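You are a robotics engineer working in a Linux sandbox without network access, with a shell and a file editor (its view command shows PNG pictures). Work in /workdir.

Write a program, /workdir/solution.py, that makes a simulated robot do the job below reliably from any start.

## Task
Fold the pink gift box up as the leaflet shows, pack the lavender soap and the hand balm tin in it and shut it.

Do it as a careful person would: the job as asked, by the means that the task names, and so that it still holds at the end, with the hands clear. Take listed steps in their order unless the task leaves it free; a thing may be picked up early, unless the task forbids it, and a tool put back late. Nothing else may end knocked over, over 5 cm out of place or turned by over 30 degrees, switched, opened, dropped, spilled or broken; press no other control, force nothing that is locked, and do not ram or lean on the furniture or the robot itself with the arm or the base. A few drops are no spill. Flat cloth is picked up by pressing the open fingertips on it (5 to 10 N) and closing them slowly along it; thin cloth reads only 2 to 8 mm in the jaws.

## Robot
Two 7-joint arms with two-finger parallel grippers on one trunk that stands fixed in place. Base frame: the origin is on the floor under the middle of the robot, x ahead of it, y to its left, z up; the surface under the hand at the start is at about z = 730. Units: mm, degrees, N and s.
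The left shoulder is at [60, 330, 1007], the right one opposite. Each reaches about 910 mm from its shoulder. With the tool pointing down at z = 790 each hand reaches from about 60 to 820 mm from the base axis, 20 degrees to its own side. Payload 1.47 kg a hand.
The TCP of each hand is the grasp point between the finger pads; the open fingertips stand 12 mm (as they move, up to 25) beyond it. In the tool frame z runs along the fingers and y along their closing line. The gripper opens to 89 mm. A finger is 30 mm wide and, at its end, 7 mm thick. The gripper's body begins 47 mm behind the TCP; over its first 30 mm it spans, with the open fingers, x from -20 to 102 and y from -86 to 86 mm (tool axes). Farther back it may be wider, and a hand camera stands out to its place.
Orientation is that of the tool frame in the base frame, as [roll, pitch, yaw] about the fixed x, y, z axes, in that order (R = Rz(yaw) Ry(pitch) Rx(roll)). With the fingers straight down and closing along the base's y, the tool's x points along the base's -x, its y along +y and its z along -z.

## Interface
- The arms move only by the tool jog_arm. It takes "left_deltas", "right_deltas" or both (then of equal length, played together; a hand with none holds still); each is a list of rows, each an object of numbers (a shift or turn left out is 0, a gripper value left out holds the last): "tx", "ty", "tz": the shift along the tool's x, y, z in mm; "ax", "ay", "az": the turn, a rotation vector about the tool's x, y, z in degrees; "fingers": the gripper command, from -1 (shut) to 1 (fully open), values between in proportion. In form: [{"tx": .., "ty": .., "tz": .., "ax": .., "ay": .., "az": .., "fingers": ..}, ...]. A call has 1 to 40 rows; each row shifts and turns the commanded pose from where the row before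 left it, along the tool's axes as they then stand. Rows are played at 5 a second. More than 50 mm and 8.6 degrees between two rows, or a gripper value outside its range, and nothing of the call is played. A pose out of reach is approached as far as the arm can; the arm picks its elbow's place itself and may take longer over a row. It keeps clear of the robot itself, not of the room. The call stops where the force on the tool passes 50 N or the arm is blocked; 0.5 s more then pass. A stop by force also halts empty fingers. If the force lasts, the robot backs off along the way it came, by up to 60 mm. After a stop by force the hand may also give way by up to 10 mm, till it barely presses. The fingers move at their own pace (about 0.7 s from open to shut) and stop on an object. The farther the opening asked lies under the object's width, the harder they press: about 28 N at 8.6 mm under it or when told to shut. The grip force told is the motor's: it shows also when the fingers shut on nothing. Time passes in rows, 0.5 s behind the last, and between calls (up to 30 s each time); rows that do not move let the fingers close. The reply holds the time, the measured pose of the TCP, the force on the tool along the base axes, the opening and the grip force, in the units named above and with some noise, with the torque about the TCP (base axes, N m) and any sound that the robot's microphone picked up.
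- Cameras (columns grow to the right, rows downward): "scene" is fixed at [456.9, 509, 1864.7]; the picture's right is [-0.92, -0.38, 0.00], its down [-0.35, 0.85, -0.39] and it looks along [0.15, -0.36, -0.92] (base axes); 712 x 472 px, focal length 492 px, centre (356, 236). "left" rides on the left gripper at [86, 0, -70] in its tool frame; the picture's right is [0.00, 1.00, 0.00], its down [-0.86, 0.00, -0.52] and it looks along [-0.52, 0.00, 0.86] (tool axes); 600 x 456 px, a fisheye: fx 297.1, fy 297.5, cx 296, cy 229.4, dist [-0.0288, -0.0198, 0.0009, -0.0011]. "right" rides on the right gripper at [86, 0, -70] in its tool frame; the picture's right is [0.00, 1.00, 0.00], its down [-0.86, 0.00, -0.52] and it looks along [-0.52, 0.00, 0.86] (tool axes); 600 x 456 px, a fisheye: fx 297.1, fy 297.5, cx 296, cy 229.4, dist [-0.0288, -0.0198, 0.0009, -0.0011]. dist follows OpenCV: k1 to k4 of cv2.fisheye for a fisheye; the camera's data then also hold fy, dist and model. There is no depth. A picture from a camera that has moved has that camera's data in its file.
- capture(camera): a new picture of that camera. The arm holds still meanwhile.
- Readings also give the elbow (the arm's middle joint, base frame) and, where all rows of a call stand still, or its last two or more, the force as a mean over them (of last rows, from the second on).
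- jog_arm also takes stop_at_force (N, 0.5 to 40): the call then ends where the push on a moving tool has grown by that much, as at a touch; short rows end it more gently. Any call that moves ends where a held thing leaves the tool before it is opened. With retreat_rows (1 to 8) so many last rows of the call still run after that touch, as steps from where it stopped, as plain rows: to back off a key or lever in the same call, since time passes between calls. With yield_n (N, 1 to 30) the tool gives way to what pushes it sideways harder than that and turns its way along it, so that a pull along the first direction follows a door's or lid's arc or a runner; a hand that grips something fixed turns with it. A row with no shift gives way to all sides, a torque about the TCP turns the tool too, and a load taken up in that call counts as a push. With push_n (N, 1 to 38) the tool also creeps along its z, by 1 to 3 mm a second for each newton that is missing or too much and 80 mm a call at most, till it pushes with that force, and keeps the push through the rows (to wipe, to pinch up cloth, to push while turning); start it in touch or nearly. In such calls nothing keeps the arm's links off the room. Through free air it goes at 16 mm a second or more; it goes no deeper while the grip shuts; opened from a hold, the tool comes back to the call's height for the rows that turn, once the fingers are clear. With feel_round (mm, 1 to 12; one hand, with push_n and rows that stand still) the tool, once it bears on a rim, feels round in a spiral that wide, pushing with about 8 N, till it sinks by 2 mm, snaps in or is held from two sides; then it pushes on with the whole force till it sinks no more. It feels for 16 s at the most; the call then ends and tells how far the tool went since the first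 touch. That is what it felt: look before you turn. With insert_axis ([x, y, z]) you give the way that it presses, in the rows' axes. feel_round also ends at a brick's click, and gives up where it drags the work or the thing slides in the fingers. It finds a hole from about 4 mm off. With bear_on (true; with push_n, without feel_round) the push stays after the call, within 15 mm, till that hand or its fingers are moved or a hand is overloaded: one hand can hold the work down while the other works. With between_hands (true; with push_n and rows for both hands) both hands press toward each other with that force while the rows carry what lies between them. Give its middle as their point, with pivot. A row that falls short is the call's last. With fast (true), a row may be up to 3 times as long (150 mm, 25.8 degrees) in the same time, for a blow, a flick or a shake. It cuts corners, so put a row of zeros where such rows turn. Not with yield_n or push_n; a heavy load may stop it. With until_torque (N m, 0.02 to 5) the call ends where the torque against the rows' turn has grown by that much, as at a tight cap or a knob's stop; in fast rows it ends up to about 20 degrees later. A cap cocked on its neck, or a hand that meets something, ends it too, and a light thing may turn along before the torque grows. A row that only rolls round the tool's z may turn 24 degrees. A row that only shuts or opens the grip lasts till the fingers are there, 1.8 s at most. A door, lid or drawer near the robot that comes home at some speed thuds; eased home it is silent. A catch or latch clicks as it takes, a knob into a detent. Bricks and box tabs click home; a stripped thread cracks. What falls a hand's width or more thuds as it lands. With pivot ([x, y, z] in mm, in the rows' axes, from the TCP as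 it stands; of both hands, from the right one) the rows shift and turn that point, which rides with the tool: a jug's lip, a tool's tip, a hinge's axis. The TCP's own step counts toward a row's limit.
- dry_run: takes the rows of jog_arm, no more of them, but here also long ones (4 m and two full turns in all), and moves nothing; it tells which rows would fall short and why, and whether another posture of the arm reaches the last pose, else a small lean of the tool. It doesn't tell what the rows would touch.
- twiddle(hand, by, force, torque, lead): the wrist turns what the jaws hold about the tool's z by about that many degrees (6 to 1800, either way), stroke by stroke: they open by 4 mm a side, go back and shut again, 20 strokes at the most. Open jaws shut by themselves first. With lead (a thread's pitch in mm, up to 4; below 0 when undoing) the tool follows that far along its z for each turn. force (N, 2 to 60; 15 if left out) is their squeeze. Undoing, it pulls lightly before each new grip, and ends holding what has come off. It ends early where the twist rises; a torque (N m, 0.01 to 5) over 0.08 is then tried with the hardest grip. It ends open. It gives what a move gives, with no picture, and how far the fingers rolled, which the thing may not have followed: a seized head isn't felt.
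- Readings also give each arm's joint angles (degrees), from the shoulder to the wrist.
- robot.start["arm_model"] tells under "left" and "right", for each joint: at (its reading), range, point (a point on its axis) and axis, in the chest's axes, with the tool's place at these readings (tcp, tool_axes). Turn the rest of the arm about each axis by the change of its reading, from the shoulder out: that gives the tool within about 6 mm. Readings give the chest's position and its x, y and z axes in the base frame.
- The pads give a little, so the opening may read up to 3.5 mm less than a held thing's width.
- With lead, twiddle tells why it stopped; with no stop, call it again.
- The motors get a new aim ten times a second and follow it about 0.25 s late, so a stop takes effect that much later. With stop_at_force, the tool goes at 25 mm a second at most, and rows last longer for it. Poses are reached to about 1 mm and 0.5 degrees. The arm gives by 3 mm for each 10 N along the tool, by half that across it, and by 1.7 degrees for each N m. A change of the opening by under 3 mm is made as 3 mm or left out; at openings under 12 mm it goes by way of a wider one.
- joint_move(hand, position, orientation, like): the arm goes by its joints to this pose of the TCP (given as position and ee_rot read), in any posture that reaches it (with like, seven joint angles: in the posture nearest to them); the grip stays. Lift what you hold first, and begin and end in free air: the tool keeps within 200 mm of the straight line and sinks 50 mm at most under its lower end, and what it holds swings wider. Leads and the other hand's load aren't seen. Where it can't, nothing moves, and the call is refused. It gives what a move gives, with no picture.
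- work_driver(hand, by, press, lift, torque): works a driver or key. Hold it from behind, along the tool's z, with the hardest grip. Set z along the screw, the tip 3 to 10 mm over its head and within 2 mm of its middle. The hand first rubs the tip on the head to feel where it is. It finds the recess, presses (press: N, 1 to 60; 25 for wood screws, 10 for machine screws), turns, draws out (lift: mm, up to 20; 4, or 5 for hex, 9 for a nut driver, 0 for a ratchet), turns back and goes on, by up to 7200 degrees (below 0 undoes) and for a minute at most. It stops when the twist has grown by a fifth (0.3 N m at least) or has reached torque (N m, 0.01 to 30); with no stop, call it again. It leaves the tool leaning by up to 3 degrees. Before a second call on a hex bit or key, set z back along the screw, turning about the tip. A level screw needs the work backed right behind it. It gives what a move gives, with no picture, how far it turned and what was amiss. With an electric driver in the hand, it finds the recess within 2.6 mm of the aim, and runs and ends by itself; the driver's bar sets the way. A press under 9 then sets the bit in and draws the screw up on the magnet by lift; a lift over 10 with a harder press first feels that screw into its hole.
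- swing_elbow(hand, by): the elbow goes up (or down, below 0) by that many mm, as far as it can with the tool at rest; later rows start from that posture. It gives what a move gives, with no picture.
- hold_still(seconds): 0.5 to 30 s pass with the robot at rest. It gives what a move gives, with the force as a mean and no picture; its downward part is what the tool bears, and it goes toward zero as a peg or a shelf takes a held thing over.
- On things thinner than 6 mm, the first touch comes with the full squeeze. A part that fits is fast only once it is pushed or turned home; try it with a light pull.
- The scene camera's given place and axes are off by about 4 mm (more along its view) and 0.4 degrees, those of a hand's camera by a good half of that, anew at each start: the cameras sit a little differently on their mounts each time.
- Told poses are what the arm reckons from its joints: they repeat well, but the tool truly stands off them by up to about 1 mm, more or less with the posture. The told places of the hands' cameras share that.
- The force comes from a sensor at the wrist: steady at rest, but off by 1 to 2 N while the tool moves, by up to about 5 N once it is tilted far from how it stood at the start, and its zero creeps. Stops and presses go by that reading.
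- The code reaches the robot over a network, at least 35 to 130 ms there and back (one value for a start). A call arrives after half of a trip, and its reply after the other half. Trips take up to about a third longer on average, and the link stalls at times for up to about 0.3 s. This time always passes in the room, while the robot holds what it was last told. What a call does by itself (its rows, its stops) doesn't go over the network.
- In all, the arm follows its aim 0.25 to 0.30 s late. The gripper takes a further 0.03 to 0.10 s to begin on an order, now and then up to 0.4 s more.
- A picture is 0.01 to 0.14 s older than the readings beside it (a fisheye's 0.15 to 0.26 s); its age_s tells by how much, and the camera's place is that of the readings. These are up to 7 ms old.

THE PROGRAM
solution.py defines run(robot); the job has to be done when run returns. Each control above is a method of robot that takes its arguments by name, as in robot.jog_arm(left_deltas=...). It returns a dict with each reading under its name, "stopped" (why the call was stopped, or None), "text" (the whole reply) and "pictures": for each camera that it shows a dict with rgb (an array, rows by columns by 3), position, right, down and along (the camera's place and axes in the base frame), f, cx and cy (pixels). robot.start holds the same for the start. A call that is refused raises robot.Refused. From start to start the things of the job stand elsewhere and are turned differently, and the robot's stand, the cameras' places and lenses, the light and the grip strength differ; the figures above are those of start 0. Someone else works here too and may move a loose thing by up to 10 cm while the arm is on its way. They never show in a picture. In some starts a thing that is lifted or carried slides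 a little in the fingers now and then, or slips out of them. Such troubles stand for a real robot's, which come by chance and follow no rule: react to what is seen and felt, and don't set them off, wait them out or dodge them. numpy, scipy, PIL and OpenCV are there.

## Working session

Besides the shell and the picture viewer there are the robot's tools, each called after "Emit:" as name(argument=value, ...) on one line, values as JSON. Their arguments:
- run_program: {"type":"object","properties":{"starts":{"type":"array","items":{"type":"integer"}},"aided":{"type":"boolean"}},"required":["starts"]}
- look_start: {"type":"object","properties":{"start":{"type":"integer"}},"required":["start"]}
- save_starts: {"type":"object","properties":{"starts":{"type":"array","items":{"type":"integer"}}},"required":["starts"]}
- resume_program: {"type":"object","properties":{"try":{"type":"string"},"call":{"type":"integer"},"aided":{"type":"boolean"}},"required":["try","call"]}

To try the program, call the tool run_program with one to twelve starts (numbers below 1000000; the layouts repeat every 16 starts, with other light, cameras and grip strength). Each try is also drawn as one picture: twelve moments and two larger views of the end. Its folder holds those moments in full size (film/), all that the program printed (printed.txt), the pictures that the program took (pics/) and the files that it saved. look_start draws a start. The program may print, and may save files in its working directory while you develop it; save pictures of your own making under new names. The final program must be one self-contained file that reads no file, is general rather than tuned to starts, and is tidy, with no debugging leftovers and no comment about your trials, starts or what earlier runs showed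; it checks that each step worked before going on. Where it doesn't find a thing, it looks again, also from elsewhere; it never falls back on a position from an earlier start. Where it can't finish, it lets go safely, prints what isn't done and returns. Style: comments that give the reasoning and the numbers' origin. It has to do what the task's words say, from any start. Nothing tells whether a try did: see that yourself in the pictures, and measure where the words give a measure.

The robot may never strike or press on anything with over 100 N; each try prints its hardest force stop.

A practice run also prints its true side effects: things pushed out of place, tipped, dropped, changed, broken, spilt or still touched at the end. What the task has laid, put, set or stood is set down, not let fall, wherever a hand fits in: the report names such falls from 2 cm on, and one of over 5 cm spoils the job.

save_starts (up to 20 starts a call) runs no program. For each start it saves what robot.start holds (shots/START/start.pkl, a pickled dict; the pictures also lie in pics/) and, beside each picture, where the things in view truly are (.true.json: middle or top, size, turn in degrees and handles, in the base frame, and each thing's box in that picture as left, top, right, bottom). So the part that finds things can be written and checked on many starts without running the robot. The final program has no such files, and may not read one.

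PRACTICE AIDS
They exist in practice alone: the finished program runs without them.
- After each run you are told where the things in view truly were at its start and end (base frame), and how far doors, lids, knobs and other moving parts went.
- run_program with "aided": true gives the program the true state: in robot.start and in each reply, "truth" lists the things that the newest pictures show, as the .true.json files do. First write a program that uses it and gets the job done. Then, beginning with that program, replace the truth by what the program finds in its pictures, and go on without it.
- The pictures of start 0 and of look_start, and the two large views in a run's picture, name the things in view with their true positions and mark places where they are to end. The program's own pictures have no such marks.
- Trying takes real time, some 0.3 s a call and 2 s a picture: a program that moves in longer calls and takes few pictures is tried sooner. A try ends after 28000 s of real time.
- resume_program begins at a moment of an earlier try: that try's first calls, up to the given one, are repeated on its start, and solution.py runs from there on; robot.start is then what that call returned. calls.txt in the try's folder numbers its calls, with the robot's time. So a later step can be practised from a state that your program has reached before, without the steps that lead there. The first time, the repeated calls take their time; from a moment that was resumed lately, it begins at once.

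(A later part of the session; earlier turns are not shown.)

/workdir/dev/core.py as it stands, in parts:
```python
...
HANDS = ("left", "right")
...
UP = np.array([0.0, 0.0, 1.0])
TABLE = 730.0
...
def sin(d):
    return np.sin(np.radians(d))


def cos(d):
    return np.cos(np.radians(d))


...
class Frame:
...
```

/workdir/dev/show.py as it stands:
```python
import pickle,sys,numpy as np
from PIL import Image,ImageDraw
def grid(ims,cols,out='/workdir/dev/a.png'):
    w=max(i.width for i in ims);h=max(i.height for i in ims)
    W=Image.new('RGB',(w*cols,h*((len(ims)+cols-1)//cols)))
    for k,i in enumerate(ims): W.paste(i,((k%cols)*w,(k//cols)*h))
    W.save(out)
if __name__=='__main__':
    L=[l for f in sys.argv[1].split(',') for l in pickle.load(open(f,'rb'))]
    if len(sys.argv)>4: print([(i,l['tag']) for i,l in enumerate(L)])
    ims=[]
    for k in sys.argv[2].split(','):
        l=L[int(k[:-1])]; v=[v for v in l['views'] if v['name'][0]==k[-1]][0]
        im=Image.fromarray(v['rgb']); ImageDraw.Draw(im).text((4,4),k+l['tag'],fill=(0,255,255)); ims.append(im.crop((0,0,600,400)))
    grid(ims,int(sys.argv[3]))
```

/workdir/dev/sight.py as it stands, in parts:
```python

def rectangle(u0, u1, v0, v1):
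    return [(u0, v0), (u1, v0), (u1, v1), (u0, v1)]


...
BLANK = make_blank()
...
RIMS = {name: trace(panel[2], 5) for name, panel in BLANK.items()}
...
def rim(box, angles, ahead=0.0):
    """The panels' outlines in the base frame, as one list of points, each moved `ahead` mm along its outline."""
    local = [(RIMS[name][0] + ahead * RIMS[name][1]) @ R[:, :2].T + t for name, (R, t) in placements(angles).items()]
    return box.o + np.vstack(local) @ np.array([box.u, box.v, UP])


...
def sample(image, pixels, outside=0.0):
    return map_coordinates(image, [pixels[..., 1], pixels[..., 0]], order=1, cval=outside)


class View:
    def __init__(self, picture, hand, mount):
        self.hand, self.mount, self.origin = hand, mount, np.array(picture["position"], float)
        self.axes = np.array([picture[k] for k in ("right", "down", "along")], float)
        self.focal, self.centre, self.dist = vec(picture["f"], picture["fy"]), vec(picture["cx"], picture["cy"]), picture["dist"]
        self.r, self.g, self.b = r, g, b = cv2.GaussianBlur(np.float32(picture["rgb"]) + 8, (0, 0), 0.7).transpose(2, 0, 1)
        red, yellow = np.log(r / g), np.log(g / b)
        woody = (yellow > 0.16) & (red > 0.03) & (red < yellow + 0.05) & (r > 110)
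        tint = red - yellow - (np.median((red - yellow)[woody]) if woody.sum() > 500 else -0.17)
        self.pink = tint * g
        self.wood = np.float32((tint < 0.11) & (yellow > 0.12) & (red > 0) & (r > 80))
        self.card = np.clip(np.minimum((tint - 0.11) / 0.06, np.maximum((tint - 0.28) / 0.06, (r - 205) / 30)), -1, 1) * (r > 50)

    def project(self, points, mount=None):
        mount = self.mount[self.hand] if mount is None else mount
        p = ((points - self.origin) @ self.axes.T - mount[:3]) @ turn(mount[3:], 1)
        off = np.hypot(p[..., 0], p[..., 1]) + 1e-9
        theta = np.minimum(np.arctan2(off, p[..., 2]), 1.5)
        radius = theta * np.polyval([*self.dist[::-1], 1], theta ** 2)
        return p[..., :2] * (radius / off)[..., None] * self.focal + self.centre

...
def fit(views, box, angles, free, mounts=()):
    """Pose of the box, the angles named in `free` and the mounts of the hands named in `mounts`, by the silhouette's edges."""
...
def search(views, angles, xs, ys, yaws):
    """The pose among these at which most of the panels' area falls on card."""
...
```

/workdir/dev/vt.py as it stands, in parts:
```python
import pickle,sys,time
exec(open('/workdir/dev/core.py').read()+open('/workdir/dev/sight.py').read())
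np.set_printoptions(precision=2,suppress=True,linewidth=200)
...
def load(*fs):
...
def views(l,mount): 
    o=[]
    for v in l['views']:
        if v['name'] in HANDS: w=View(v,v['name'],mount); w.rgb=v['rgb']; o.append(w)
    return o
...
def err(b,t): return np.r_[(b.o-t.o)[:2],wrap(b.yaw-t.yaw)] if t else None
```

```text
truly, at the end (base frame, mm): pink gift box middle [552.0, 116.0, 731.0], turned -132.0 degrees; lavender soap middle [542.0, 449.0, 739.0], turned 5.0 degrees; pink gift box inside top [555.0, 113.0, 732.0], turned -132.0 degrees; hand balm tin middle [541.0, -449.0, 739.0], turned -75.0 degrees; pink gift box front wall middle [491.0, 171.0, 731.0], turned to 0.0 degrees (shut 90.0, open 0.0); pink gift box right inner wall middle [429.0, -20.0, 731.0], turned to -0.0 degrees (shut 90.0, open 0.0); pink gift box right front ear middle [421.0, 91.0, 731.0], turned to -0.0 degrees (shut 90.0, open 0.0); pink gift box right outer wall middle [473.0, 29.0, 731.0], turned to -0.0 degrees (shut 90.0, open 0.0); pink gift box right wall top middle [451.0, 4.0, 731.0], turned to -0.0 degrees (shut 90.0, open 0.0); pink gift box left front ear middle [563.0, 248.0, 731.0], turned to -0.0 degrees (shut 90.0, open 0.0); pink gift box back wall middle [613.0, 61.0, 731.0], turned to -0.0 degrees (shut 90.0, open 0.0); pink gift box right back ear middle [540.0, -16.0, 731.0], turned to 0.0 degrees (shut 90.0, open 0.0); pink gift box left outer wall middle [630.0, 203.0, 731.0], turned to -0.0 degrees (shut 90.0, open 0.0); pink gift box right lid wing middle [605.0, -69.0, 731.0], turned to 0.0 degrees (shut 90.0, open 0.0); pink gift box left wall top middle [653.0, 227.0, 731.0], turned to -0.0 degrees (shut 90.0, open 0.0); pink gift box left back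 ear middle [682.0, 140.0, 731.0], turned to 0.0 degrees (shut 90.0, open 0.0)
truly, parts that move: pink gift box right lid wing turns from 90 (shut) to 0 (open) degrees: 0 at the start, 0 to 0 on the way, 0 at the end; pink gift box right back ear turns from 90 (shut) to 0 (open) degrees: 0 at the start, 0 to 0 on the way, 0 at the end; pink gift box tuck flap turns from 90 (shut) to 0 (open) degrees: -0 at the start, -0 to -0 on the way, -0 at the end; pink gift box lid turns from 90 (shut) to 0 (open) degrees: -0 at the start, -0 to -0 on the way, -0 at the end; pink gift box right inner wall turns from 90 (shut) to 0 (open) degrees: -0 at the start, -0 to -0 on the way, -0 at the end; pink gift box right wall top turns from 90 (shut) to 0 (open) degrees: -0 at the start, -0 to -0 on the way, -0 at the end; pink gift box back wall turns from 90 (shut) to 0 (open) degrees: -0 at the start, -0 to -0 on the way, -0 at the end; pink gift box right outer wall turns from 90 (shut) to 0 (open) degrees: -0 at the start, -0 to -0 on the way, -0 at the end
LOOK survey 8.5 box=(552,116,731,-132,0)
LOOK cal 13.7 
LOOK cal 22.4 
lavender soap 45.8
hand balm tin 44.4
LOOK parked 60.3

start 15: the program ran to its end; ended at 59 s after 48 calls; force stops 0; side effects: none; picture: runs/044_start15/film.png
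truly, at the start (base frame, mm): pink gift box middle [472.0, 24.0, 731.0], turned -84.0 degrees; lavender soap middle [514.0, 354.0, 739.0], turned -150.0 degrees; pink gift box inside top [476.0, 24.0, 732.0], turned -84.0 degrees; hand balm tin middle [589.0, -244.0, 739.0], turned -83.0 degrees; pink gift box left inner wall middle [453.0, 205.0, 731.0], turned to -0.0 degrees (shut 90.0, open 0.0); pink gift box left wall top middle [456.0, 173.0, 731.0], turned to -0.0 degrees (shut 90.0, open 0.0); pink gift box left outer wall middle [460.0, 140.0, 731.0], turned to -0.0 degrees (shut 90.0, open 0.0); pink gift box left front ear middle [381.0, 120.0, 731.0], turned to -0.0 degrees (shut 90.0, open 0.0); pink gift box right inner wall middle [491.0, -158.0, 731.0], turned to -0.0 degrees (shut 90.0, open 0.0); pink gift box right wall top middle [488.0, -126.0, 731.0], turned to -0.0 degrees (shut 90.0, open 0.0); pink gift box right front ear middle [403.0, -90.0, 731.0], turned to -0.0 degrees (shut 90.0, open 0.0); pink gift box right outer wall middle [484.0, -93.0, 731.0], turned to -0.0 degrees (shut 90.0, open 0.0); pink gift box left back ear middle [541.0, 137.0, 731.0], turned to 0.0 degrees (shut 90.0, open 0.0); pink gift box right back ear middle [563.0, -73.0, 731.0], turned to 0.0 degrees (shut 90.0, open 0.0); pink gift box front wall middle [391.0, 15.0, 731.0], turned to 0.0 degrees (shut 90.0, open 0.0); pink gift box left lid wing middle [624.0, 141.0, 731.0], turned to 0.0 degrees (shut 90.0, open 0.0)
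truly, at the end (base frame, mm): pink gift box middle [472.0, 24.0, 731.0], turned -84.0 degrees; lavender soap middle [538.0, 452.0, 739.0], turned -179.0 degrees; pink gift box inside top [476.0, 24.0, 732.0], turned -84.0 degrees; hand balm tin middle [540.0, -448.0, 739.0], turned -83.0 degrees; pink gift box right front ear middle [403.0, -90.0, 731.0], turned to -0.0 degrees (shut 90.0, open 0.0); pink gift box right wall top middle [488.0, -126.0, 731.0], turned to -0.0 degrees (shut 90.0, open 0.0); pink gift box right outer wall middle [484.0, -93.0, 731.0], turned to -0.0 degrees (shut 90.0, open 0.0); pink gift box right inner wall middle [491.0, -158.0, 731.0], turned to -0.0 degrees (shut 90.0, open 0.0); pink gift box left outer wall middle [460.0, 140.0, 731.0], turned to -0.0 degrees (shut 90.0, open 0.0); pink gift box left back ear middle [541.0, 137.0, 731.0], turned to 0.0 degrees (shut 90.0, open 0.0); pink gift box left wall top middle [456.0, 173.0, 731.0], turned to -0.0 degrees (shut 90.0, open 0.0); pink gift box left inner wall middle [453.0, 205.0, 731.0], turned to -0.0 degrees (shut 90.0, open 0.0); pink gift box left front ear middle [381.0, 120.0, 731.0], turned to -0.0 degrees (shut 90.0, open 0.0); pink gift box back wall middle [554.0, 32.0, 731.0], turned to -0.0 degrees (shut 90.0, open 0.0); pink gift box front wall middle [391.0, 15.0, 731.0], turned to 0.0 degrees (shut 90.0, open 0.0); pink gift box left lid wing middle [624.0, 141.0, 731.0], turned to 0.0 degrees (shut 90.0, open 0.0)
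truly, parts that move: pink gift box left inner wall turns from 90 (shut) to 0 (open) degrees: -0 at the start, -0 to -0 on the way, -0 at the end; pink gift box left wall top turns from 90 (shut) to 0 (open) degrees: -0 at the start, -0 to -0 on the way, -0 at the end; pink gift box left outer wall turns from 90 (shut) to 0 (open) degrees: -0 at the start, -0 to -0 on the way, -0 at the end; pink gift box left front ear turns from 90 (shut) to 0 (open) degrees: -0 at the start, -0 to -0 on the way, -0 at the end; pink gift box right inner wall turns from 90 (shut) to 0 (open) degrees: -0 at the start, -0 to -0 on the way, -0 at the end; pink gift box right wall top turns from 90 (shut) to 0 (open) degrees: -0 at the start, -0 to -0 on the way, -0 at the end; pink gift box right front ear turns from 90 (shut) to 0 (open) degrees: -0 at the start, -0 to -0 on the way, -0 at the end; pink gift box right outer wall turns from 90 (shut) to 0 (open) degrees: -0 at the start, -0 to -0 on the way, -0 at the end
LOOK survey 7.7 box=(472,24,731,-84,0)
LOOK cal 13.0 
LOOK cal 22.0 
lavender soap 46.0
hand balm tin 44.5
LOOK parked 59.0
```

```bash
cd /workdir
sed -n '38,47p' runs/044_start11/spy.txt | cut -c1-420 | sed -e 's/l \[.*o[0-9.]* r /r /' -e "s/'pink.*'hand/'hand/" | cut -c1-330; grep -n "" runs/044_start11/calls.txt | sed -n '38,46p' | cut -c1-250;  sed -n '20,26p' runs/044_start13/spy.txt | sed -e 's/ r \[.*o88.8//' | cut -c1-300
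```

```text
37 jog_arm 45.2 r [ 666.2 -332.6  763.7] F[-0.5 -0.2  1.1] o43.9   {'hand': ([662.0, -333.0, 739.0], -78.0, 0)} rfe=-0 riw=-0 rwt=-0 row=-0 fw=0 rbe=0 llw=0 bw=-0 lfe=-0 rlw=0 tf=-0 low=-0
38 capture 45.2 r [ 666.2 -332.6  763.7] F[-0.5 -0.2  1.1] o43.9   {'hand': ([662.0, -333.0, 739.0], -78.0, 0)} rfe=-0 riw=-0 rwt=-0 row=-0 fw=0 rbe=0 llw=0 bw=-0 lfe=-0 rlw=0 tf=-0 low=-0
39 jog_arm 47.1 r [ 590.4 -404.8  775.8] F[ 0.  -0.4 -0.7] o39.6 stopped in row 6 (right hand): the held thing left the tool; the commanded pose is now the measured one  {'hand': ([628.0, -366.0, 739.0], -78.0, 0)} rfe=-0 riw=-0 rwt=-0 row=-0 fw=0 llw=0 rbe=0 lfe=-0 tf=-0 lbe=0 bw=-0 liw=-
40 jog_arm 48.4 r [ 544.3 -449.8  775.1] F[-0.1 -0.4 -0.8] o39.6   {'hand': ([628.0, -366.0, 739.0], -78.0, 0)} rfe=-0 fw=0 riw=-0 llw=0 rwt=-0 row=-0 tf=-0 lbe=0 lfe=-0 liw=-0 lid=-0 rbe=0
41 jog_arm 50.6 r [ 543.6 -449.5  758.7] F[-0.2 -0.2 -0.9] o39.6   {'hand': ([628.0, -366.0, 739.0], -78.0, 0)} rfe=-0 fw=0 riw=-0 llw=0 rwt=-0 row=-0 tf=-0 lbe=0 lfe=-0 liw=-0 lid=-0 rbe=0
42 jog_arm 51.6 r [ 544.5 -450.1  759.8] F[-0.1 -0.3 -0.6] o64.7   {'hand': ([628.0, -366.0, 739.0], -78.0, 0)} rfe=-0 fw=0 riw=-0 llw=0 rwt=-0 row=-0 tf=-0 lbe=0 lfe=-0 liw=-0 lid=-0 rbe=0
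43 jog_arm 53.0 r [ 543.2 -449.9  818.7] F[-0.2 -0.1 -1. ] o64.7   {'hand': ([628.0, -366.0, 739.0], -78.0, 0)} rfe=-0 llw=0 fw=0 riw=-0 rwt=-0 row=-0 tf=-0 lbe=0 liw=-0 lfe=-0 lid=-0 lwt=-0
44 jog_arm 54.8 r [ 544.4 -450.1  819.3] F[ 0.2 -0.1 -0.8] o64.7   {'hand': ([628.0, -366.0, 739.0], -78.0, 0)} rfe=-0 fw=0 riw=-0 rwt=-0 row=-0 lfe=-0 llw=0 rbe=0
45 joint_move 57.1 r [ 544.3 -450.2  819.5] F[ 0.  -0.4 -0.7] o64.7   {'hand': ([628.0, -366.0, 739.0], -78.0, 0)} rfe=-0 lbe=0 liw=-0 lwt=-0 fw=0 llw=0 low=-0 riw=-0 rwt=-0 row=-0 lfe=-0 bw=-0
46 jog_arm 58.9 r [ 544.2 -449.9 1009.2] F[-0.1 -0.2 -1.7] o64.7   {'hand': ([628.0, -366.0, 739.0], -78.0, 0)} lbe=0 liw=-0 lwt=-0 llw=0 low=-0 lfe=-0 bw=-0 lid=-0 rfe=-0 tf=-0 fw=0 riw=-0
38:38 45.3 s capture
39:39 47.1 s jog_arm
40:40 48.4 s jog_arm
41:41 50.6 s jog_arm
42:42 51.6 s jog_arm
43:43 53.0 s jog_arm
44:44 54.8 s jog_arm
45:45 57.1 s joint_move
46:46 58.9 s jog_arm
19 capture 25.0 l [ 626.3  160.7 1023. ] F[0.8 0.3 0.4] o88.8   {'pink': ([581.0, 11.0, 731.0], -121.0, 0), 'lave': ([597.0, 308.0, 739.0], 88.0, 0), 'hand': ([603.0, -326.0, 739.0], -60.0, 0)} lwt=-0 liw=-0 low=-0 lfe=-0 rbe=0 rlw=0 riw=-0 rwt=-0 lbe=0 row=-0 fw=0 bw=-0
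20 joint_move 29.8 l [ 597.7  312.3 1009.8] F[0.  0.1 0. ] o88.8   {'pink': ([581.0, 11.0, 731.0], -121.0, 0), 'lave': ([597.0, 308.0, 739.0], 88.0, 0), 'hand': ([603.0, -326.0, 739.0], -60.0, 0)} rbe=0 rlw=0 riw=-0 rwt=-0 row=-0 liw=-0 lfe=-0 lwt=-0 bw=-0 lid=-0 low=-0 rfe=-0
21 jog_arm 31.5 l [596.  312.8 873.1] F[ 0.   0.  -0.2] o71.9   {'pink': ([581.0, 11.0, 731.0], -121.0, 0), 'lave': ([597.0, 308.0, 739.0], 88.0, 0), 'hand': ([603.0, -326.0, 739.0], -60.0, 0)} liw=-0 lfe=-0 lwt=-0 low=-0 rbe=0 rlw=0 fw=0 lbe=0 riw=-0 rwt=-0 row=-0 bw=-0
22 capture 31.5 l [596.  312.8 873.1] F[ 0.   0.  -0.2] o71.9   {'pink': ([581.0, 11.0, 731.0], -121.0, 0), 'lave': ([597.0, 308.0, 739.0], 88.0, 0), 'hand': ([603.0, -326.0, 739.0], -60.0, 0)} liw=-0 lfe=-0 lwt=-0 low=-0 rbe=0 rlw=0 fw=0 lbe=0 riw=-0 rwt=-0 row=-0 bw=-0
23 jog_arm 33.0 l [595.5 313.  765.2] F[0.2 0.  0. ] o71.9   {'pink': ([581.0, 11.0, 731.0], -121.0, 0), 'lave': ([597.0, 308.0, 739.0], 88.0, 0), 'hand': ([603.0, -326.0, 739.0], -60.0, 0)} liw=-0 lfe=-0 lwt=-0 low=-0 fw=0 lbe=0 rbe=0 rlw=0 riw=-0 rwt=-0 row=-0 bw=-0
24 jog_arm 33.9 l [595.2 312.9 762.8] F[ 0.3 -0.1  0.2] o54.1   {'pink': ([581.0, 11.0, 731.0], -121.0, 0), 'lave': ([597.0, 308.0, 739.0], 88.0, 0), 'hand': ([603.0, -326.0, 739.0], -60.0, 0)} liw=-0 lfe=-0 lwt=-0 low=-0 fw=0 lbe=0 rbe=0 rlw=0 riw=-0 rwt=-0 row=-0 bw=-0
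25 jog_arm 35.5 l [595.3 312.9 763. ] F[0.3 0.  0.2] o45.9   {'pink': ([581.0, 11.0, 731.0], -121.0, 0), 'lave': ([595.0, 307.0, 740.0], 88.0, 0), 'hand': ([603.0, -326.0, 739.0], -60.0, 0)} liw=-0 lfe=-0 lwt=-0 low=-0 fw=0 lbe=0 rbe=0 rlw=0 riw=-0 rwt=-0 row=-0 bw=-0
```

```bash
cd /workdir; cat > dev/t2.py <<'E'
exec(open('/workdir/dev/vt.py').read())
import glob
from PIL import ImageDraw
mount={h:np.zeros(6) for h in HANDS}
ims=[]
for s in (1,2,4,6,7,8,10,11,12,13,14,15):
    L=load(f'runs/044_start{s}/looks.pkl'); tr={}
    for l in L[:3][::-1]: tr.update(l['truth'])
    T=L[0]['box']
    for i,k in ((0,0),(0,1),(3,0)):
        v=views(L[i],mount)[k]
        def col(p):
            px=v.project(np.array(p,float)+np.array([(a,b,0) for a in (-14,14) for b in (-14,14)])); return np.array([np.median(sample(c,px)) for c in (v.r,v.g,v.b)]).astype(int)-8
        print(s,i,v.hand[0],'soap',col(np.add(tr['lavender soap']['centre'],(0,0,10))),'tin',col(np.add(tr['hand balm tin']['centre'],(0,0,9))),'card',col(T.o),'wood',[int(np.median(c[v.wood>0]))-8 for c in (v.r,v.g,v.b)])
    ims.append(Image.fromarray(L[0]['views'][s%2]['rgb']).crop((0,0,600,330)).resize((450,248)))
grid(ims,3)
E
python3 dev/t2.py
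```

```text
1 0 l soap [236 229 254] tin [150 178 140] card [237 203 218] wood [206, 177, 133]
1 0 r soap [240 233 253] tin [145 192 151] card [248 212 221] wood [213, 182, 133]
1 3 l soap [241 234 254] tin [-8 -8 -8] card [-8 -8 -8] wood [221, 191, 144]
2 0 l soap [250 228 252] tin [183 218 173] card [236 168 172] wood [236, 189, 131]
2 0 r soap [248 227 254] tin [166 194 149] card [229 165 171] wood [226, 180, 125]
2 3 l soap [244 224 245] tin [251 250 242] card [249 198 199] wood [223, 176, 120]
4 0 l soap [185 169 182] tin [189 182 157] card [162 113 111] wood [172, 137, 85]
4 0 r soap [176 160 173] tin [ 91 127  78] card [150 103 103] wood [163, 128, 79]
4 3 l soap [224 206 222] tin [0 0 0] card [-8 -8 -8] wood [202, 158, 97]
6 0 l soap [239 228 239] tin [118 156 103] card [204 148 147] wood [219, 187, 136]
6 0 r soap [253 235 241] tin [ 95 143  86] card [211 148 145] wood [233, 191, 135]
6 3 l soap [254 251 254] tin [174 180 148] card [254 224 226] wood [239, 204, 148]
7 0 l soap [237 217 233] tin [185 196 159] card [237 190 189] wood [219, 178, 124]
7 0 r soap [241 230 254] tin [117 174 116] card [246 205 218] wood [228, 194, 143]
7 3 l soap [208 183 203] tin [-4 -4 -3] card [-4 -4 -4] wood [207, 165, 111]
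8 0 l soap [222 207 234] tin [160 194 156] card [227 175 179] wood [200, 158, 104]
8 0 r soap [251 227 248] tin [ 98 158  95] card [249 191 188] wood [225, 174, 111]
8 3 l soap [229 215 240] tin [-8 -8 -8] card [247 209 212] wood [215, 181, 127]
10 0 l soap [254 247 254] tin [230 239 218] card [253 214 218] wood [242, 205, 151]
10 0 r soap [214 200 218] tin [110 149 100] card [215 178 182] wood [202, 171, 125]
10 3 l soap [244 230 251] tin [247 250 243] card [254 215 218] wood [232, 193, 136]
11 0 l soap [234 229 254] tin [128 184 149] card [204 157 171] wood [211, 182, 137]
11 0 r soap [223 216 234] tin [ 96 129  85] card [201 161 170] wood [202, 175, 129]
11 3 l soap [238 235 250] tin [-8 -8 -8] card [-8 -8 -8] wood [220, 194, 147]
12 0 l soap [253 240 250] tin [214 224 178] card [254 198 195] wood [244, 198, 136]
12 0 r soap [234 215 226] tin [ 92 136  77] card [236 185 178] wood [219, 177, 116]
12 3 l soap [253 237 252] tin [20  9  3] card [3 1 1] wood [244, 194, 128]
13 0 l soap [254 241 254] tin [174 200 150] card [250 196 193] wood [244, 200, 140]
13 0 r soap [254 241 254] tin [118 162 101] card [245 199 198] wood [230, 195, 136]
13 3 l soap [245 223 238] tin [226 218 198] card [248 206 204] wood [228, 183, 126]
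14 0 l soap [228 209 226] tin [148 180 137] card [228 190 191] wood [211, 172, 120]
14 0 r soap [229 221 241] tin [159 192 152] card [231 203 208] wood [201, 173, 121]
14 3 l soap [227 208 226] tin [19  8  3] card [18  7  3] wood [218, 176, 120]
15 0 l soap [200 186 206] tin [115 155 114] card [203 164 166] wood [184, 150, 104]
15 0 r soap [244 231 252] tin [118 154 105] card [251 211 215] wood [224, 189, 136]
15 3 l soap [212 200 215] tin [179 183 167] card [219 186 188] wood [194, 161, 117]
```

View /workdir/dev/a.png

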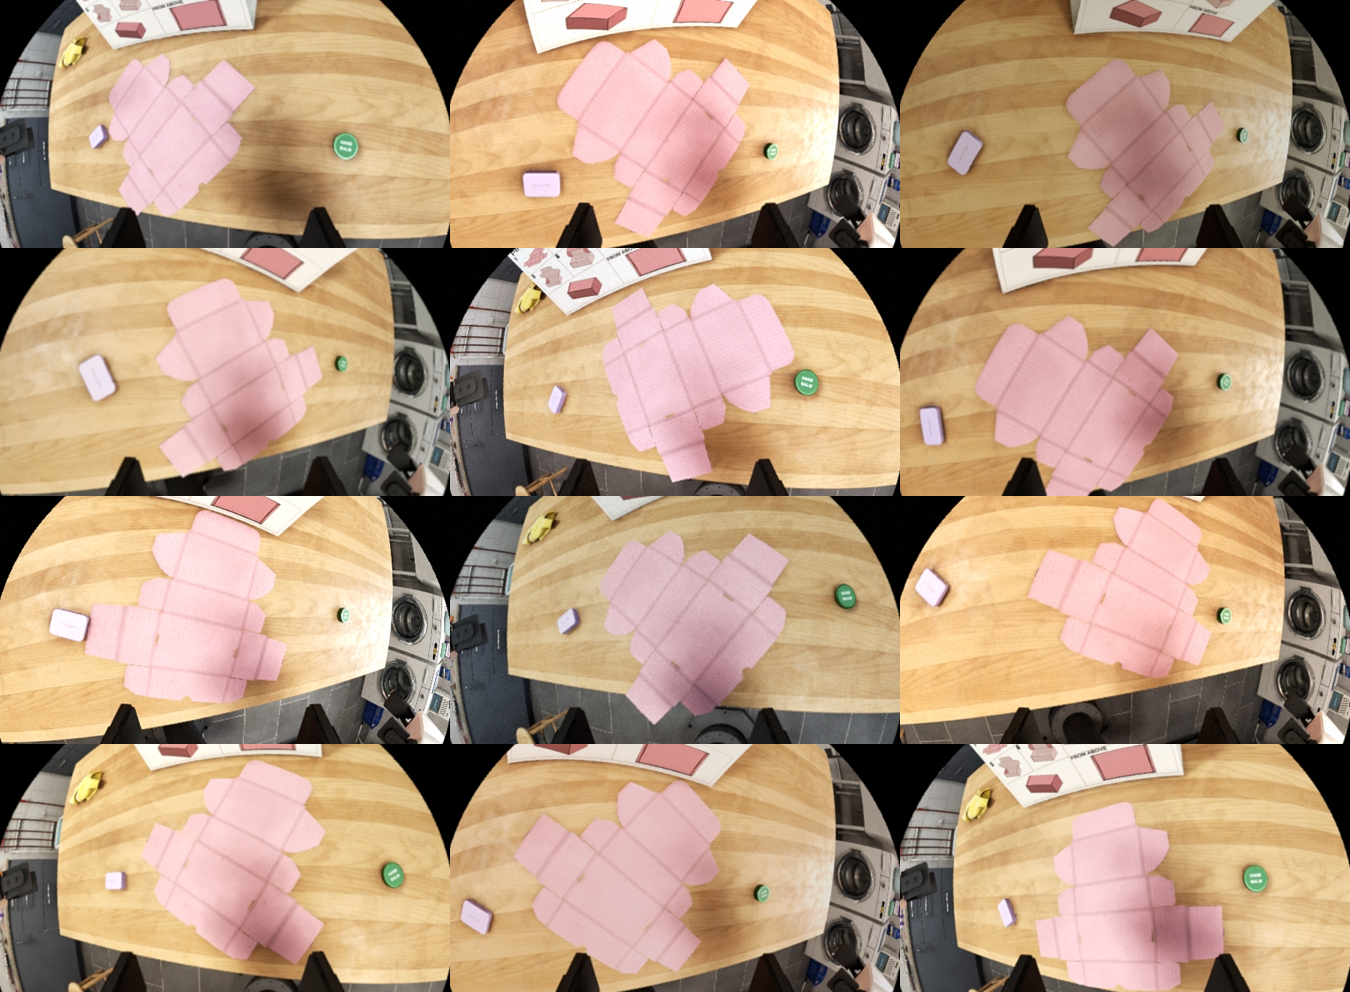

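```bash
cd /workdir; python3 - <<'E'
s=open('dev/sight.py').read()
a=s.index("        red, yellow = np.log"); b=s.index("    def project")
s=s[:a]+'''        red, yellow, lit = np.log(r / g), np.log(g / b), np.maximum(r, g) > 50
        woody = (yellow > 0.16) & (red > 0.03) & (red < yellow + 0.05) & (r > 110)
        wood_red, wood_yellow = (np.median(red[woody]), np.median(yellow[woody])) if woody.sum() > 500 else (0.18, 0.35)
        tint = red - yellow - (wood_red - wood_yellow)
        self.pink = tint * g
        self.wood = np.float32((tint < 0.11) & (yellow > 0.12) & (red > 0) & (r > 80))
        self.card = np.clip(np.minimum((tint - 0.11) / 0.06, np.maximum((tint - 0.28) / 0.06, (r - 205) / 30)), -1, 1) * lit
        lilac = np.minimum(0.25 * (wood_red + wood_yellow) - 0.045 - red - yellow, 0.03 - yellow)
        self.shows = {SOAP: np.clip(np.minimum(lilac / 0.03, (b - 100) / 30), -1, 1) * lit,
                      TIN: np.clip(np.log(g / np.maximum(r, b)) / 0.08, -1, 1) * lit}

'''+s[b:]
s=s.replace("def rectangle(",'''SOAP, TIN = "lavender soap", "hand balm tin"
SIZE = {SOAP: (72, 46, 19), TIN: (45, 45, 18)}


def rectangle(''',1)
s+='''

def find_edge(views):
    """The x at which the table's near edge runs."""
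    xs = np.arange(200.0, 620.0)
    grid = np.stack(np.meshgrid(xs, np.arange(-300, 301, 10), TABLE, indexing="ij"), -1)[:, :, 0]
    wood = np.mean([sample(view.wood, view.project(grid)) for view in views], (0, 2))
    step = np.convolve(wood, np.repeat([1, -1], 6) / 6, "same")[6:-6]
    return xs[6 + np.argmax(step)] if step.max() > 0.15 else None


def find_thing(views, name, around, reach, floor=TABLE):
    """Where the soap or the tin lies within `reach` (x, y) of `around`: a frame with u along it, and how well it matched."""
    length, width, height = SIZE[name]
    cell = 1.0 if max(reach) < 200 else 2.0
    xs, ys = (np.arange(c - r - 50, c + r + 50, cell) for c, r in zip(around, reach))
    grid = np.stack(np.meshgrid(xs, ys, floor, indexing="ij"), -1)[:, :, 0]
    maps = [np.minimum(*(sample(view.shows[name], view.project(grid + z * UP)) for z in (4, height - 2))) for view in views]
    plan = np.float32(np.mean(maps, 0))
    dx, dy = np.meshgrid(*[np.arange(-52, 52.1, cell)] * 2, indexing="ij")
    corner, best = (8 if name == SOAP else width / 2), (-np.inf, None)
    for yaw in range(-90, 90, 3 * int(cell) if name == SOAP else 180):
        along, across = np.abs(dx * cos(yaw) + dy * sin(yaw)), np.abs(dy * cos(yaw) - dx * sin(yaw))
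        beyond = np.hypot(np.maximum(along - length / 2 + corner, 0), np.maximum(across - width / 2 + corner, 0)) - corner
        inside, ring = (beyond < 0) & (beyond > -15), (beyond >= 0) & (beyond < 9)
        match = cv2.filter2D(plan, -1, np.float32(inside / inside.sum() - ring / ring.sum()) / 2)
        i, j = np.unravel_index(np.argmax(match), match.shape)
        if match[i, j] > best[0]:
            best = match[i, j], Frame(xs[i], ys[j], yaw if name == SOAP else 0, floor)
    return best[::-1]


def family(name):
    """The panel and all that hang on it."""
    return [name] + [n for child, panel in BLANK.items() if panel[0] == name for n in family(child)]


OWNER = np.concatenate([[k] * len(points) for k, (points, _) in enumerate(RIMS.values())])
CUT_EDGE = np.concatenate([[not any(other != name and cv2.pointPolygonTest(np.float32(BLANK[other][2]), tuple(p), True) > -1 for other in BLANK)
                            for p in RIMS[name][0]] for name in BLANK])


def scan(views, box, angles, name, tries):
    """Of the angles to try for one crease, the one at which the pictures show its panels' cut edges best."""
    chosen = CUT_EDGE & np.isin(OWNER, [list(BLANK).index(n) for n in family(name)])
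    scores = []
    for angle in tries:
        bent = {**angles, name: angle}
        points, ahead = rim(box, bent)[chosen], rim(box, bent, 1.0)[chosen]
        score = 0
        for view in views:
            pixels = view.project(points)
            normal = (view.project(ahead) - pixels)[:, ::-1] * (1, -1)
            normal /= np.linalg.norm(normal, axis=1, keepdims=True) + 1e-9
            line = pixels + np.arange(-2, 3)[:, None, None] * normal
            blue, green = sample(view.b, line, 1), sample(view.g, line, 1)
            contrast = np.maximum(np.log(blue.max(0) / blue.min(0)), np.log(green.max(0) / green.min(0)))
            card = sample(view.card, pixels + np.array([-4, 4])[:, None, None] * normal).max(0) > 0
            score += np.mean(np.minimum(contrast, 0.3) / 0.3 * card) / len(views)
        scores.append(score)
    return tries[np.argmax(scores)], scores
'''
open('dev/sight.py','w').write(s)
E
cat > dev/t2.py <<'E'
exec(open('/workdir/dev/vt.py').read())
np.set_printoptions(precision=1)
for s in (1,2,4,6,7,8,10,11,12,13,14,15):
    mount={h:np.zeros(6) for h in HANDS}
    L=load(f'runs/044_start{s}/looks.pkl'); tr={}
    for l in L[:3][::-1]: tr.update(l['truth'])
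    T=L[0]['box']; A=L[0]['angles']; V=[v for l in L[:3] for v in views(l,mount)]
    t=time.time()
    b=search(V[:2],A,np.arange(400,720,16),np.arange(-240,241,16),np.arange(-180,180,10))
    b=search(V[:2],A,b.o[0]+np.arange(-16,17,4),b.o[1]+np.arange(-16,17,4),b.yaw+np.arange(-8,9,2))
    b0,_,q0=fit(V[:2],b,A,[])
    b,_,q=fit(V,b0,A,[],HANDS)
    o=f'{s} {q0:.2f} {err(b,T)} {q:.2f} edge {find_edge(V)} {find_edge(V[:2])} |'
    for n,k in ((SOAP,3),(TIN,5)):
        c=np.array(tr[n]['centre'])
        f,m=find_thing(V[:2],n,(600,0),(220,600)); o+=f" {(f.o-c)[:2]} {m:.2f}"
        if k<len(L):
            f,m=find_thing(views(L[k],mount),n,c[:2],(110,110)); o+=f" {(f.o-c)[:2]} {(f.yaw-tr[n]['yaw']+90)%180-90 if n==SOAP else ''} {m:.2f} |"
    print(o,f'{time.time()-t:.1f}s')
E
python3 dev/t2.py
```

```text
1 0.86 [-0.8 -0.3 -0.2] 0.92 edge 400.0 400.0 | [-1. -2.] 0.88 [-1. -1.] 1.0 0.96 | [-1. -1.] 0.85 [-2. -1.]  0.91 | 2.3s
2 0.70 [-0.6 -0.5 -0.1] 0.95 edge 350.0 350.0 | [ 0. -1.] 0.84 [ 1. -1.] -1.0 0.88 | [-1.  0.] 0.82 [-1.  0.]  0.89 | 2.0s
4 0.74 [0.4 0.4 0.2] 0.95 edge 351.0 352.0 | [-1. -2.] 0.83 [0. 0.] -2.0 0.93 | [2. 0.] 0.77 [-1.  0.]  0.88 | 1.9s
6 0.94 [-0.3 -0.8  0.1] 0.95 edge 399.0 399.0 | [ 0. -1.] 0.73 [ 0. -1.] 0.0 0.87 | [-1.  0.] 0.84 [-1. -2.]  0.90 | 1.9s
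7 0.58 [0.2 0.6 0. ] 0.94 edge 401.0 401.0 | [-2. -2.] 0.84 [ 0. -1.] 2.0 0.87 | [ 0. -1.] 0.82 [-1. -1.]  0.90 | 1.9s
8 0.85 [0.6 1.4 0. ] 0.94 edge 351.0 351.0 | [0. 1.] 0.87 [0. 0.] -1.0 0.89 | [-1.  1.] 0.83 [-2.  0.]  0.89 | 2.0s
10 0.91 [0.4 0.2 0.2] 0.92 edge 401.0 401.0 | [-1. -1.] 0.85 [-1. -3.] 1.0 0.88 | [1. 0.] 0.81 1.8s
11 0.76 [-0.3 -0.2 -0.2] 0.95 edge 451.0 451.0 | [ 1. -3.] 0.89 [ 0. -1.] 1.0 0.95 | [ 0. -2.] 0.81 [-3.  0.]  0.93 | 1.8s
12 0.91 [ 0.2 -0.2 -0.4] 0.95 edge 451.0 451.0 | [ 1. -1.] 0.69 [-2. -2.] -2.0 0.86 | [1. 0.] 0.81 [-1. -2.]  0.88 | 1.8s
13 0.78 [-0.2  0.6  0.1] 0.95 edge 400.0 400.0 | [-1.  0.] 0.80 [ 0. -3.] 2.0 0.88 | [1. 0.] 0.86 [-2.  0.]  0.90 | 1.7s
14 0.94 [ 0.2 -0.8 -0.2] 0.95 edge 350.0 350.0 | [ 0. -4.] 0.77 [ 1. -4.] 0.0 0.86 | [-1. -1.] 0.84 [-2. -1.]  0.91 | 1.9s
15 0.80 [ 0.2 -0.8  0.1] 0.92 edge 351.0 351.0 | [ 0. -2.] 0.80 [-2. -2.] 0.0 0.86 | [ 1. -2.] 0.85 [-1.  1.]  0.91 | 2.0s
```

```bash
cd /workdir; cat > dev/t.py <<'E'
exec(open('/workdir/dev/vt.py').read())
L=load('dev/looks0a.pkl','dev/looks0b.pkl')
mount=pickle.load(open('dev/mount0.pkl','rb'))
FE,BE='front ear','back ear'
for i,names in ((9,['front','back']),(10,['front']),(11,['front','back']),(12,['back','lid']),(13,[(FE,-1),(BE,-1)]),(14,[(FE,-1),(BE,-1)]),(16,[(FE,1),(BE,1)]),(17,[('outer',1)]),(20,[(FE,-1),(BE,-1)]),(22,[(FE,1),(BE,1),('outer',1)]),(23,[('outer',1),('top',1),('inner',1)]),(25,[('outer',-1),('inner',-1)]),(32,['tuck',('wing',-1)]),(34,['tuck',('wing',-1)]),(35,[('wing',1),'lid']),(36,['lid'])):
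    l=L[i]; V=views(l,mount); A=l['angles']; T=l['box']
    b,a,q=fit(V,T,A,[])
    o=''
    for n in names:
        tries=np.arange(-16,112,2); t=time.time(); best,sc=scan(V,b,A,n,tries); sc=np.array(sc); far=np.abs(tries-best)>14
        o+=f" {n}: true {A[n]:.0f} got {best} {sc.max():.2f} (2nd {tries[far][sc[far].argmax()]} {sc[far].max():.2f});"
    print(i,l['tag'],o.replace("'",""))
print(time.time()-t)
E
python3 dev/t.py
```

```text
9 flat  front: true 0 got 2 0.83 (2nd 18 0.55); back: true -0 got 0 0.86 (2nd 16 0.32);
10 front  front: true 89 got 88 0.85 (2nd 104 0.68);
11 turned  front: true 89 got 90 0.83 (2nd 106 0.74); back: true -0 got -2 0.87 (2nd 14 0.34);
12 back  back: true 88 got 88 0.80 (2nd 104 0.37); lid: true -0 got 0 0.81 (2nd 20 0.31);
13 held  (front ear, -1): true -13 got 4 0.86 (2nd -14 0.81); (back ear, -1): true -9 got -8 0.95 (2nd 8 0.44);
14 ears1  (front ear, -1): true 86 got 86 0.76 (2nd 2 0.64); (back ear, -1): true 2 got 0 0.77 (2nd -16 0.36);
16 ears2  (front ear, 1): true 85 got 86 0.85 (2nd 4 0.58); (back ear, 1): true -9 got 2 0.99 (2nd -14 0.50);
17 side1  (outer, 1): true 0 got 0 0.88 (2nd -16 0.67);
20 ears1  (front ear, -1): true 86 got 86 0.72 (2nd 2 0.64); (back ear, -1): true 87 got 90 0.77 (2nd -6 0.59);
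22 ears2  (front ear, 1): true 84 got 86 0.98 (2nd 102 0.52); (back ear, 1): true 88 got 90 0.97 (2nd 2 0.55); (outer, 1): true 0 got 0 0.85 (2nd 102 0.49);
23 side1  (outer, 1): true 90 got 90 0.70 (2nd 108 0.64); (top, 1): true 84 got 70 0.88 (2nd 94 0.80); (inner, 1): true 95 got 82 0.87 (2nd 104 0.80);
25 side2  (outer, -1): true 90 got 90 0.84 (2nd 106 0.82); (inner, -1): true 97 got 80 0.89 (2nd 64 0.79);
32 packed  tuck: true 1 got 0 0.77 (2nd 50 0.28); (wing, -1): true 0 got 0 0.82 (2nd 76 0.42);
34 wing1  tuck: true 62 got 60 0.84 (2nd 108 0.41); (wing, -1): true 90 got 88 0.60 (2nd 46 0.50);
35 wing2  (wing, 1): true 88 got 88 0.81 (2nd 28 0.56); lid: true -1 got -2 0.76 (2nd 108 0.66);
36 shut  lid: true 91 got 84 0.60 (2nd 34 0.42);
0.10941028594970703
```

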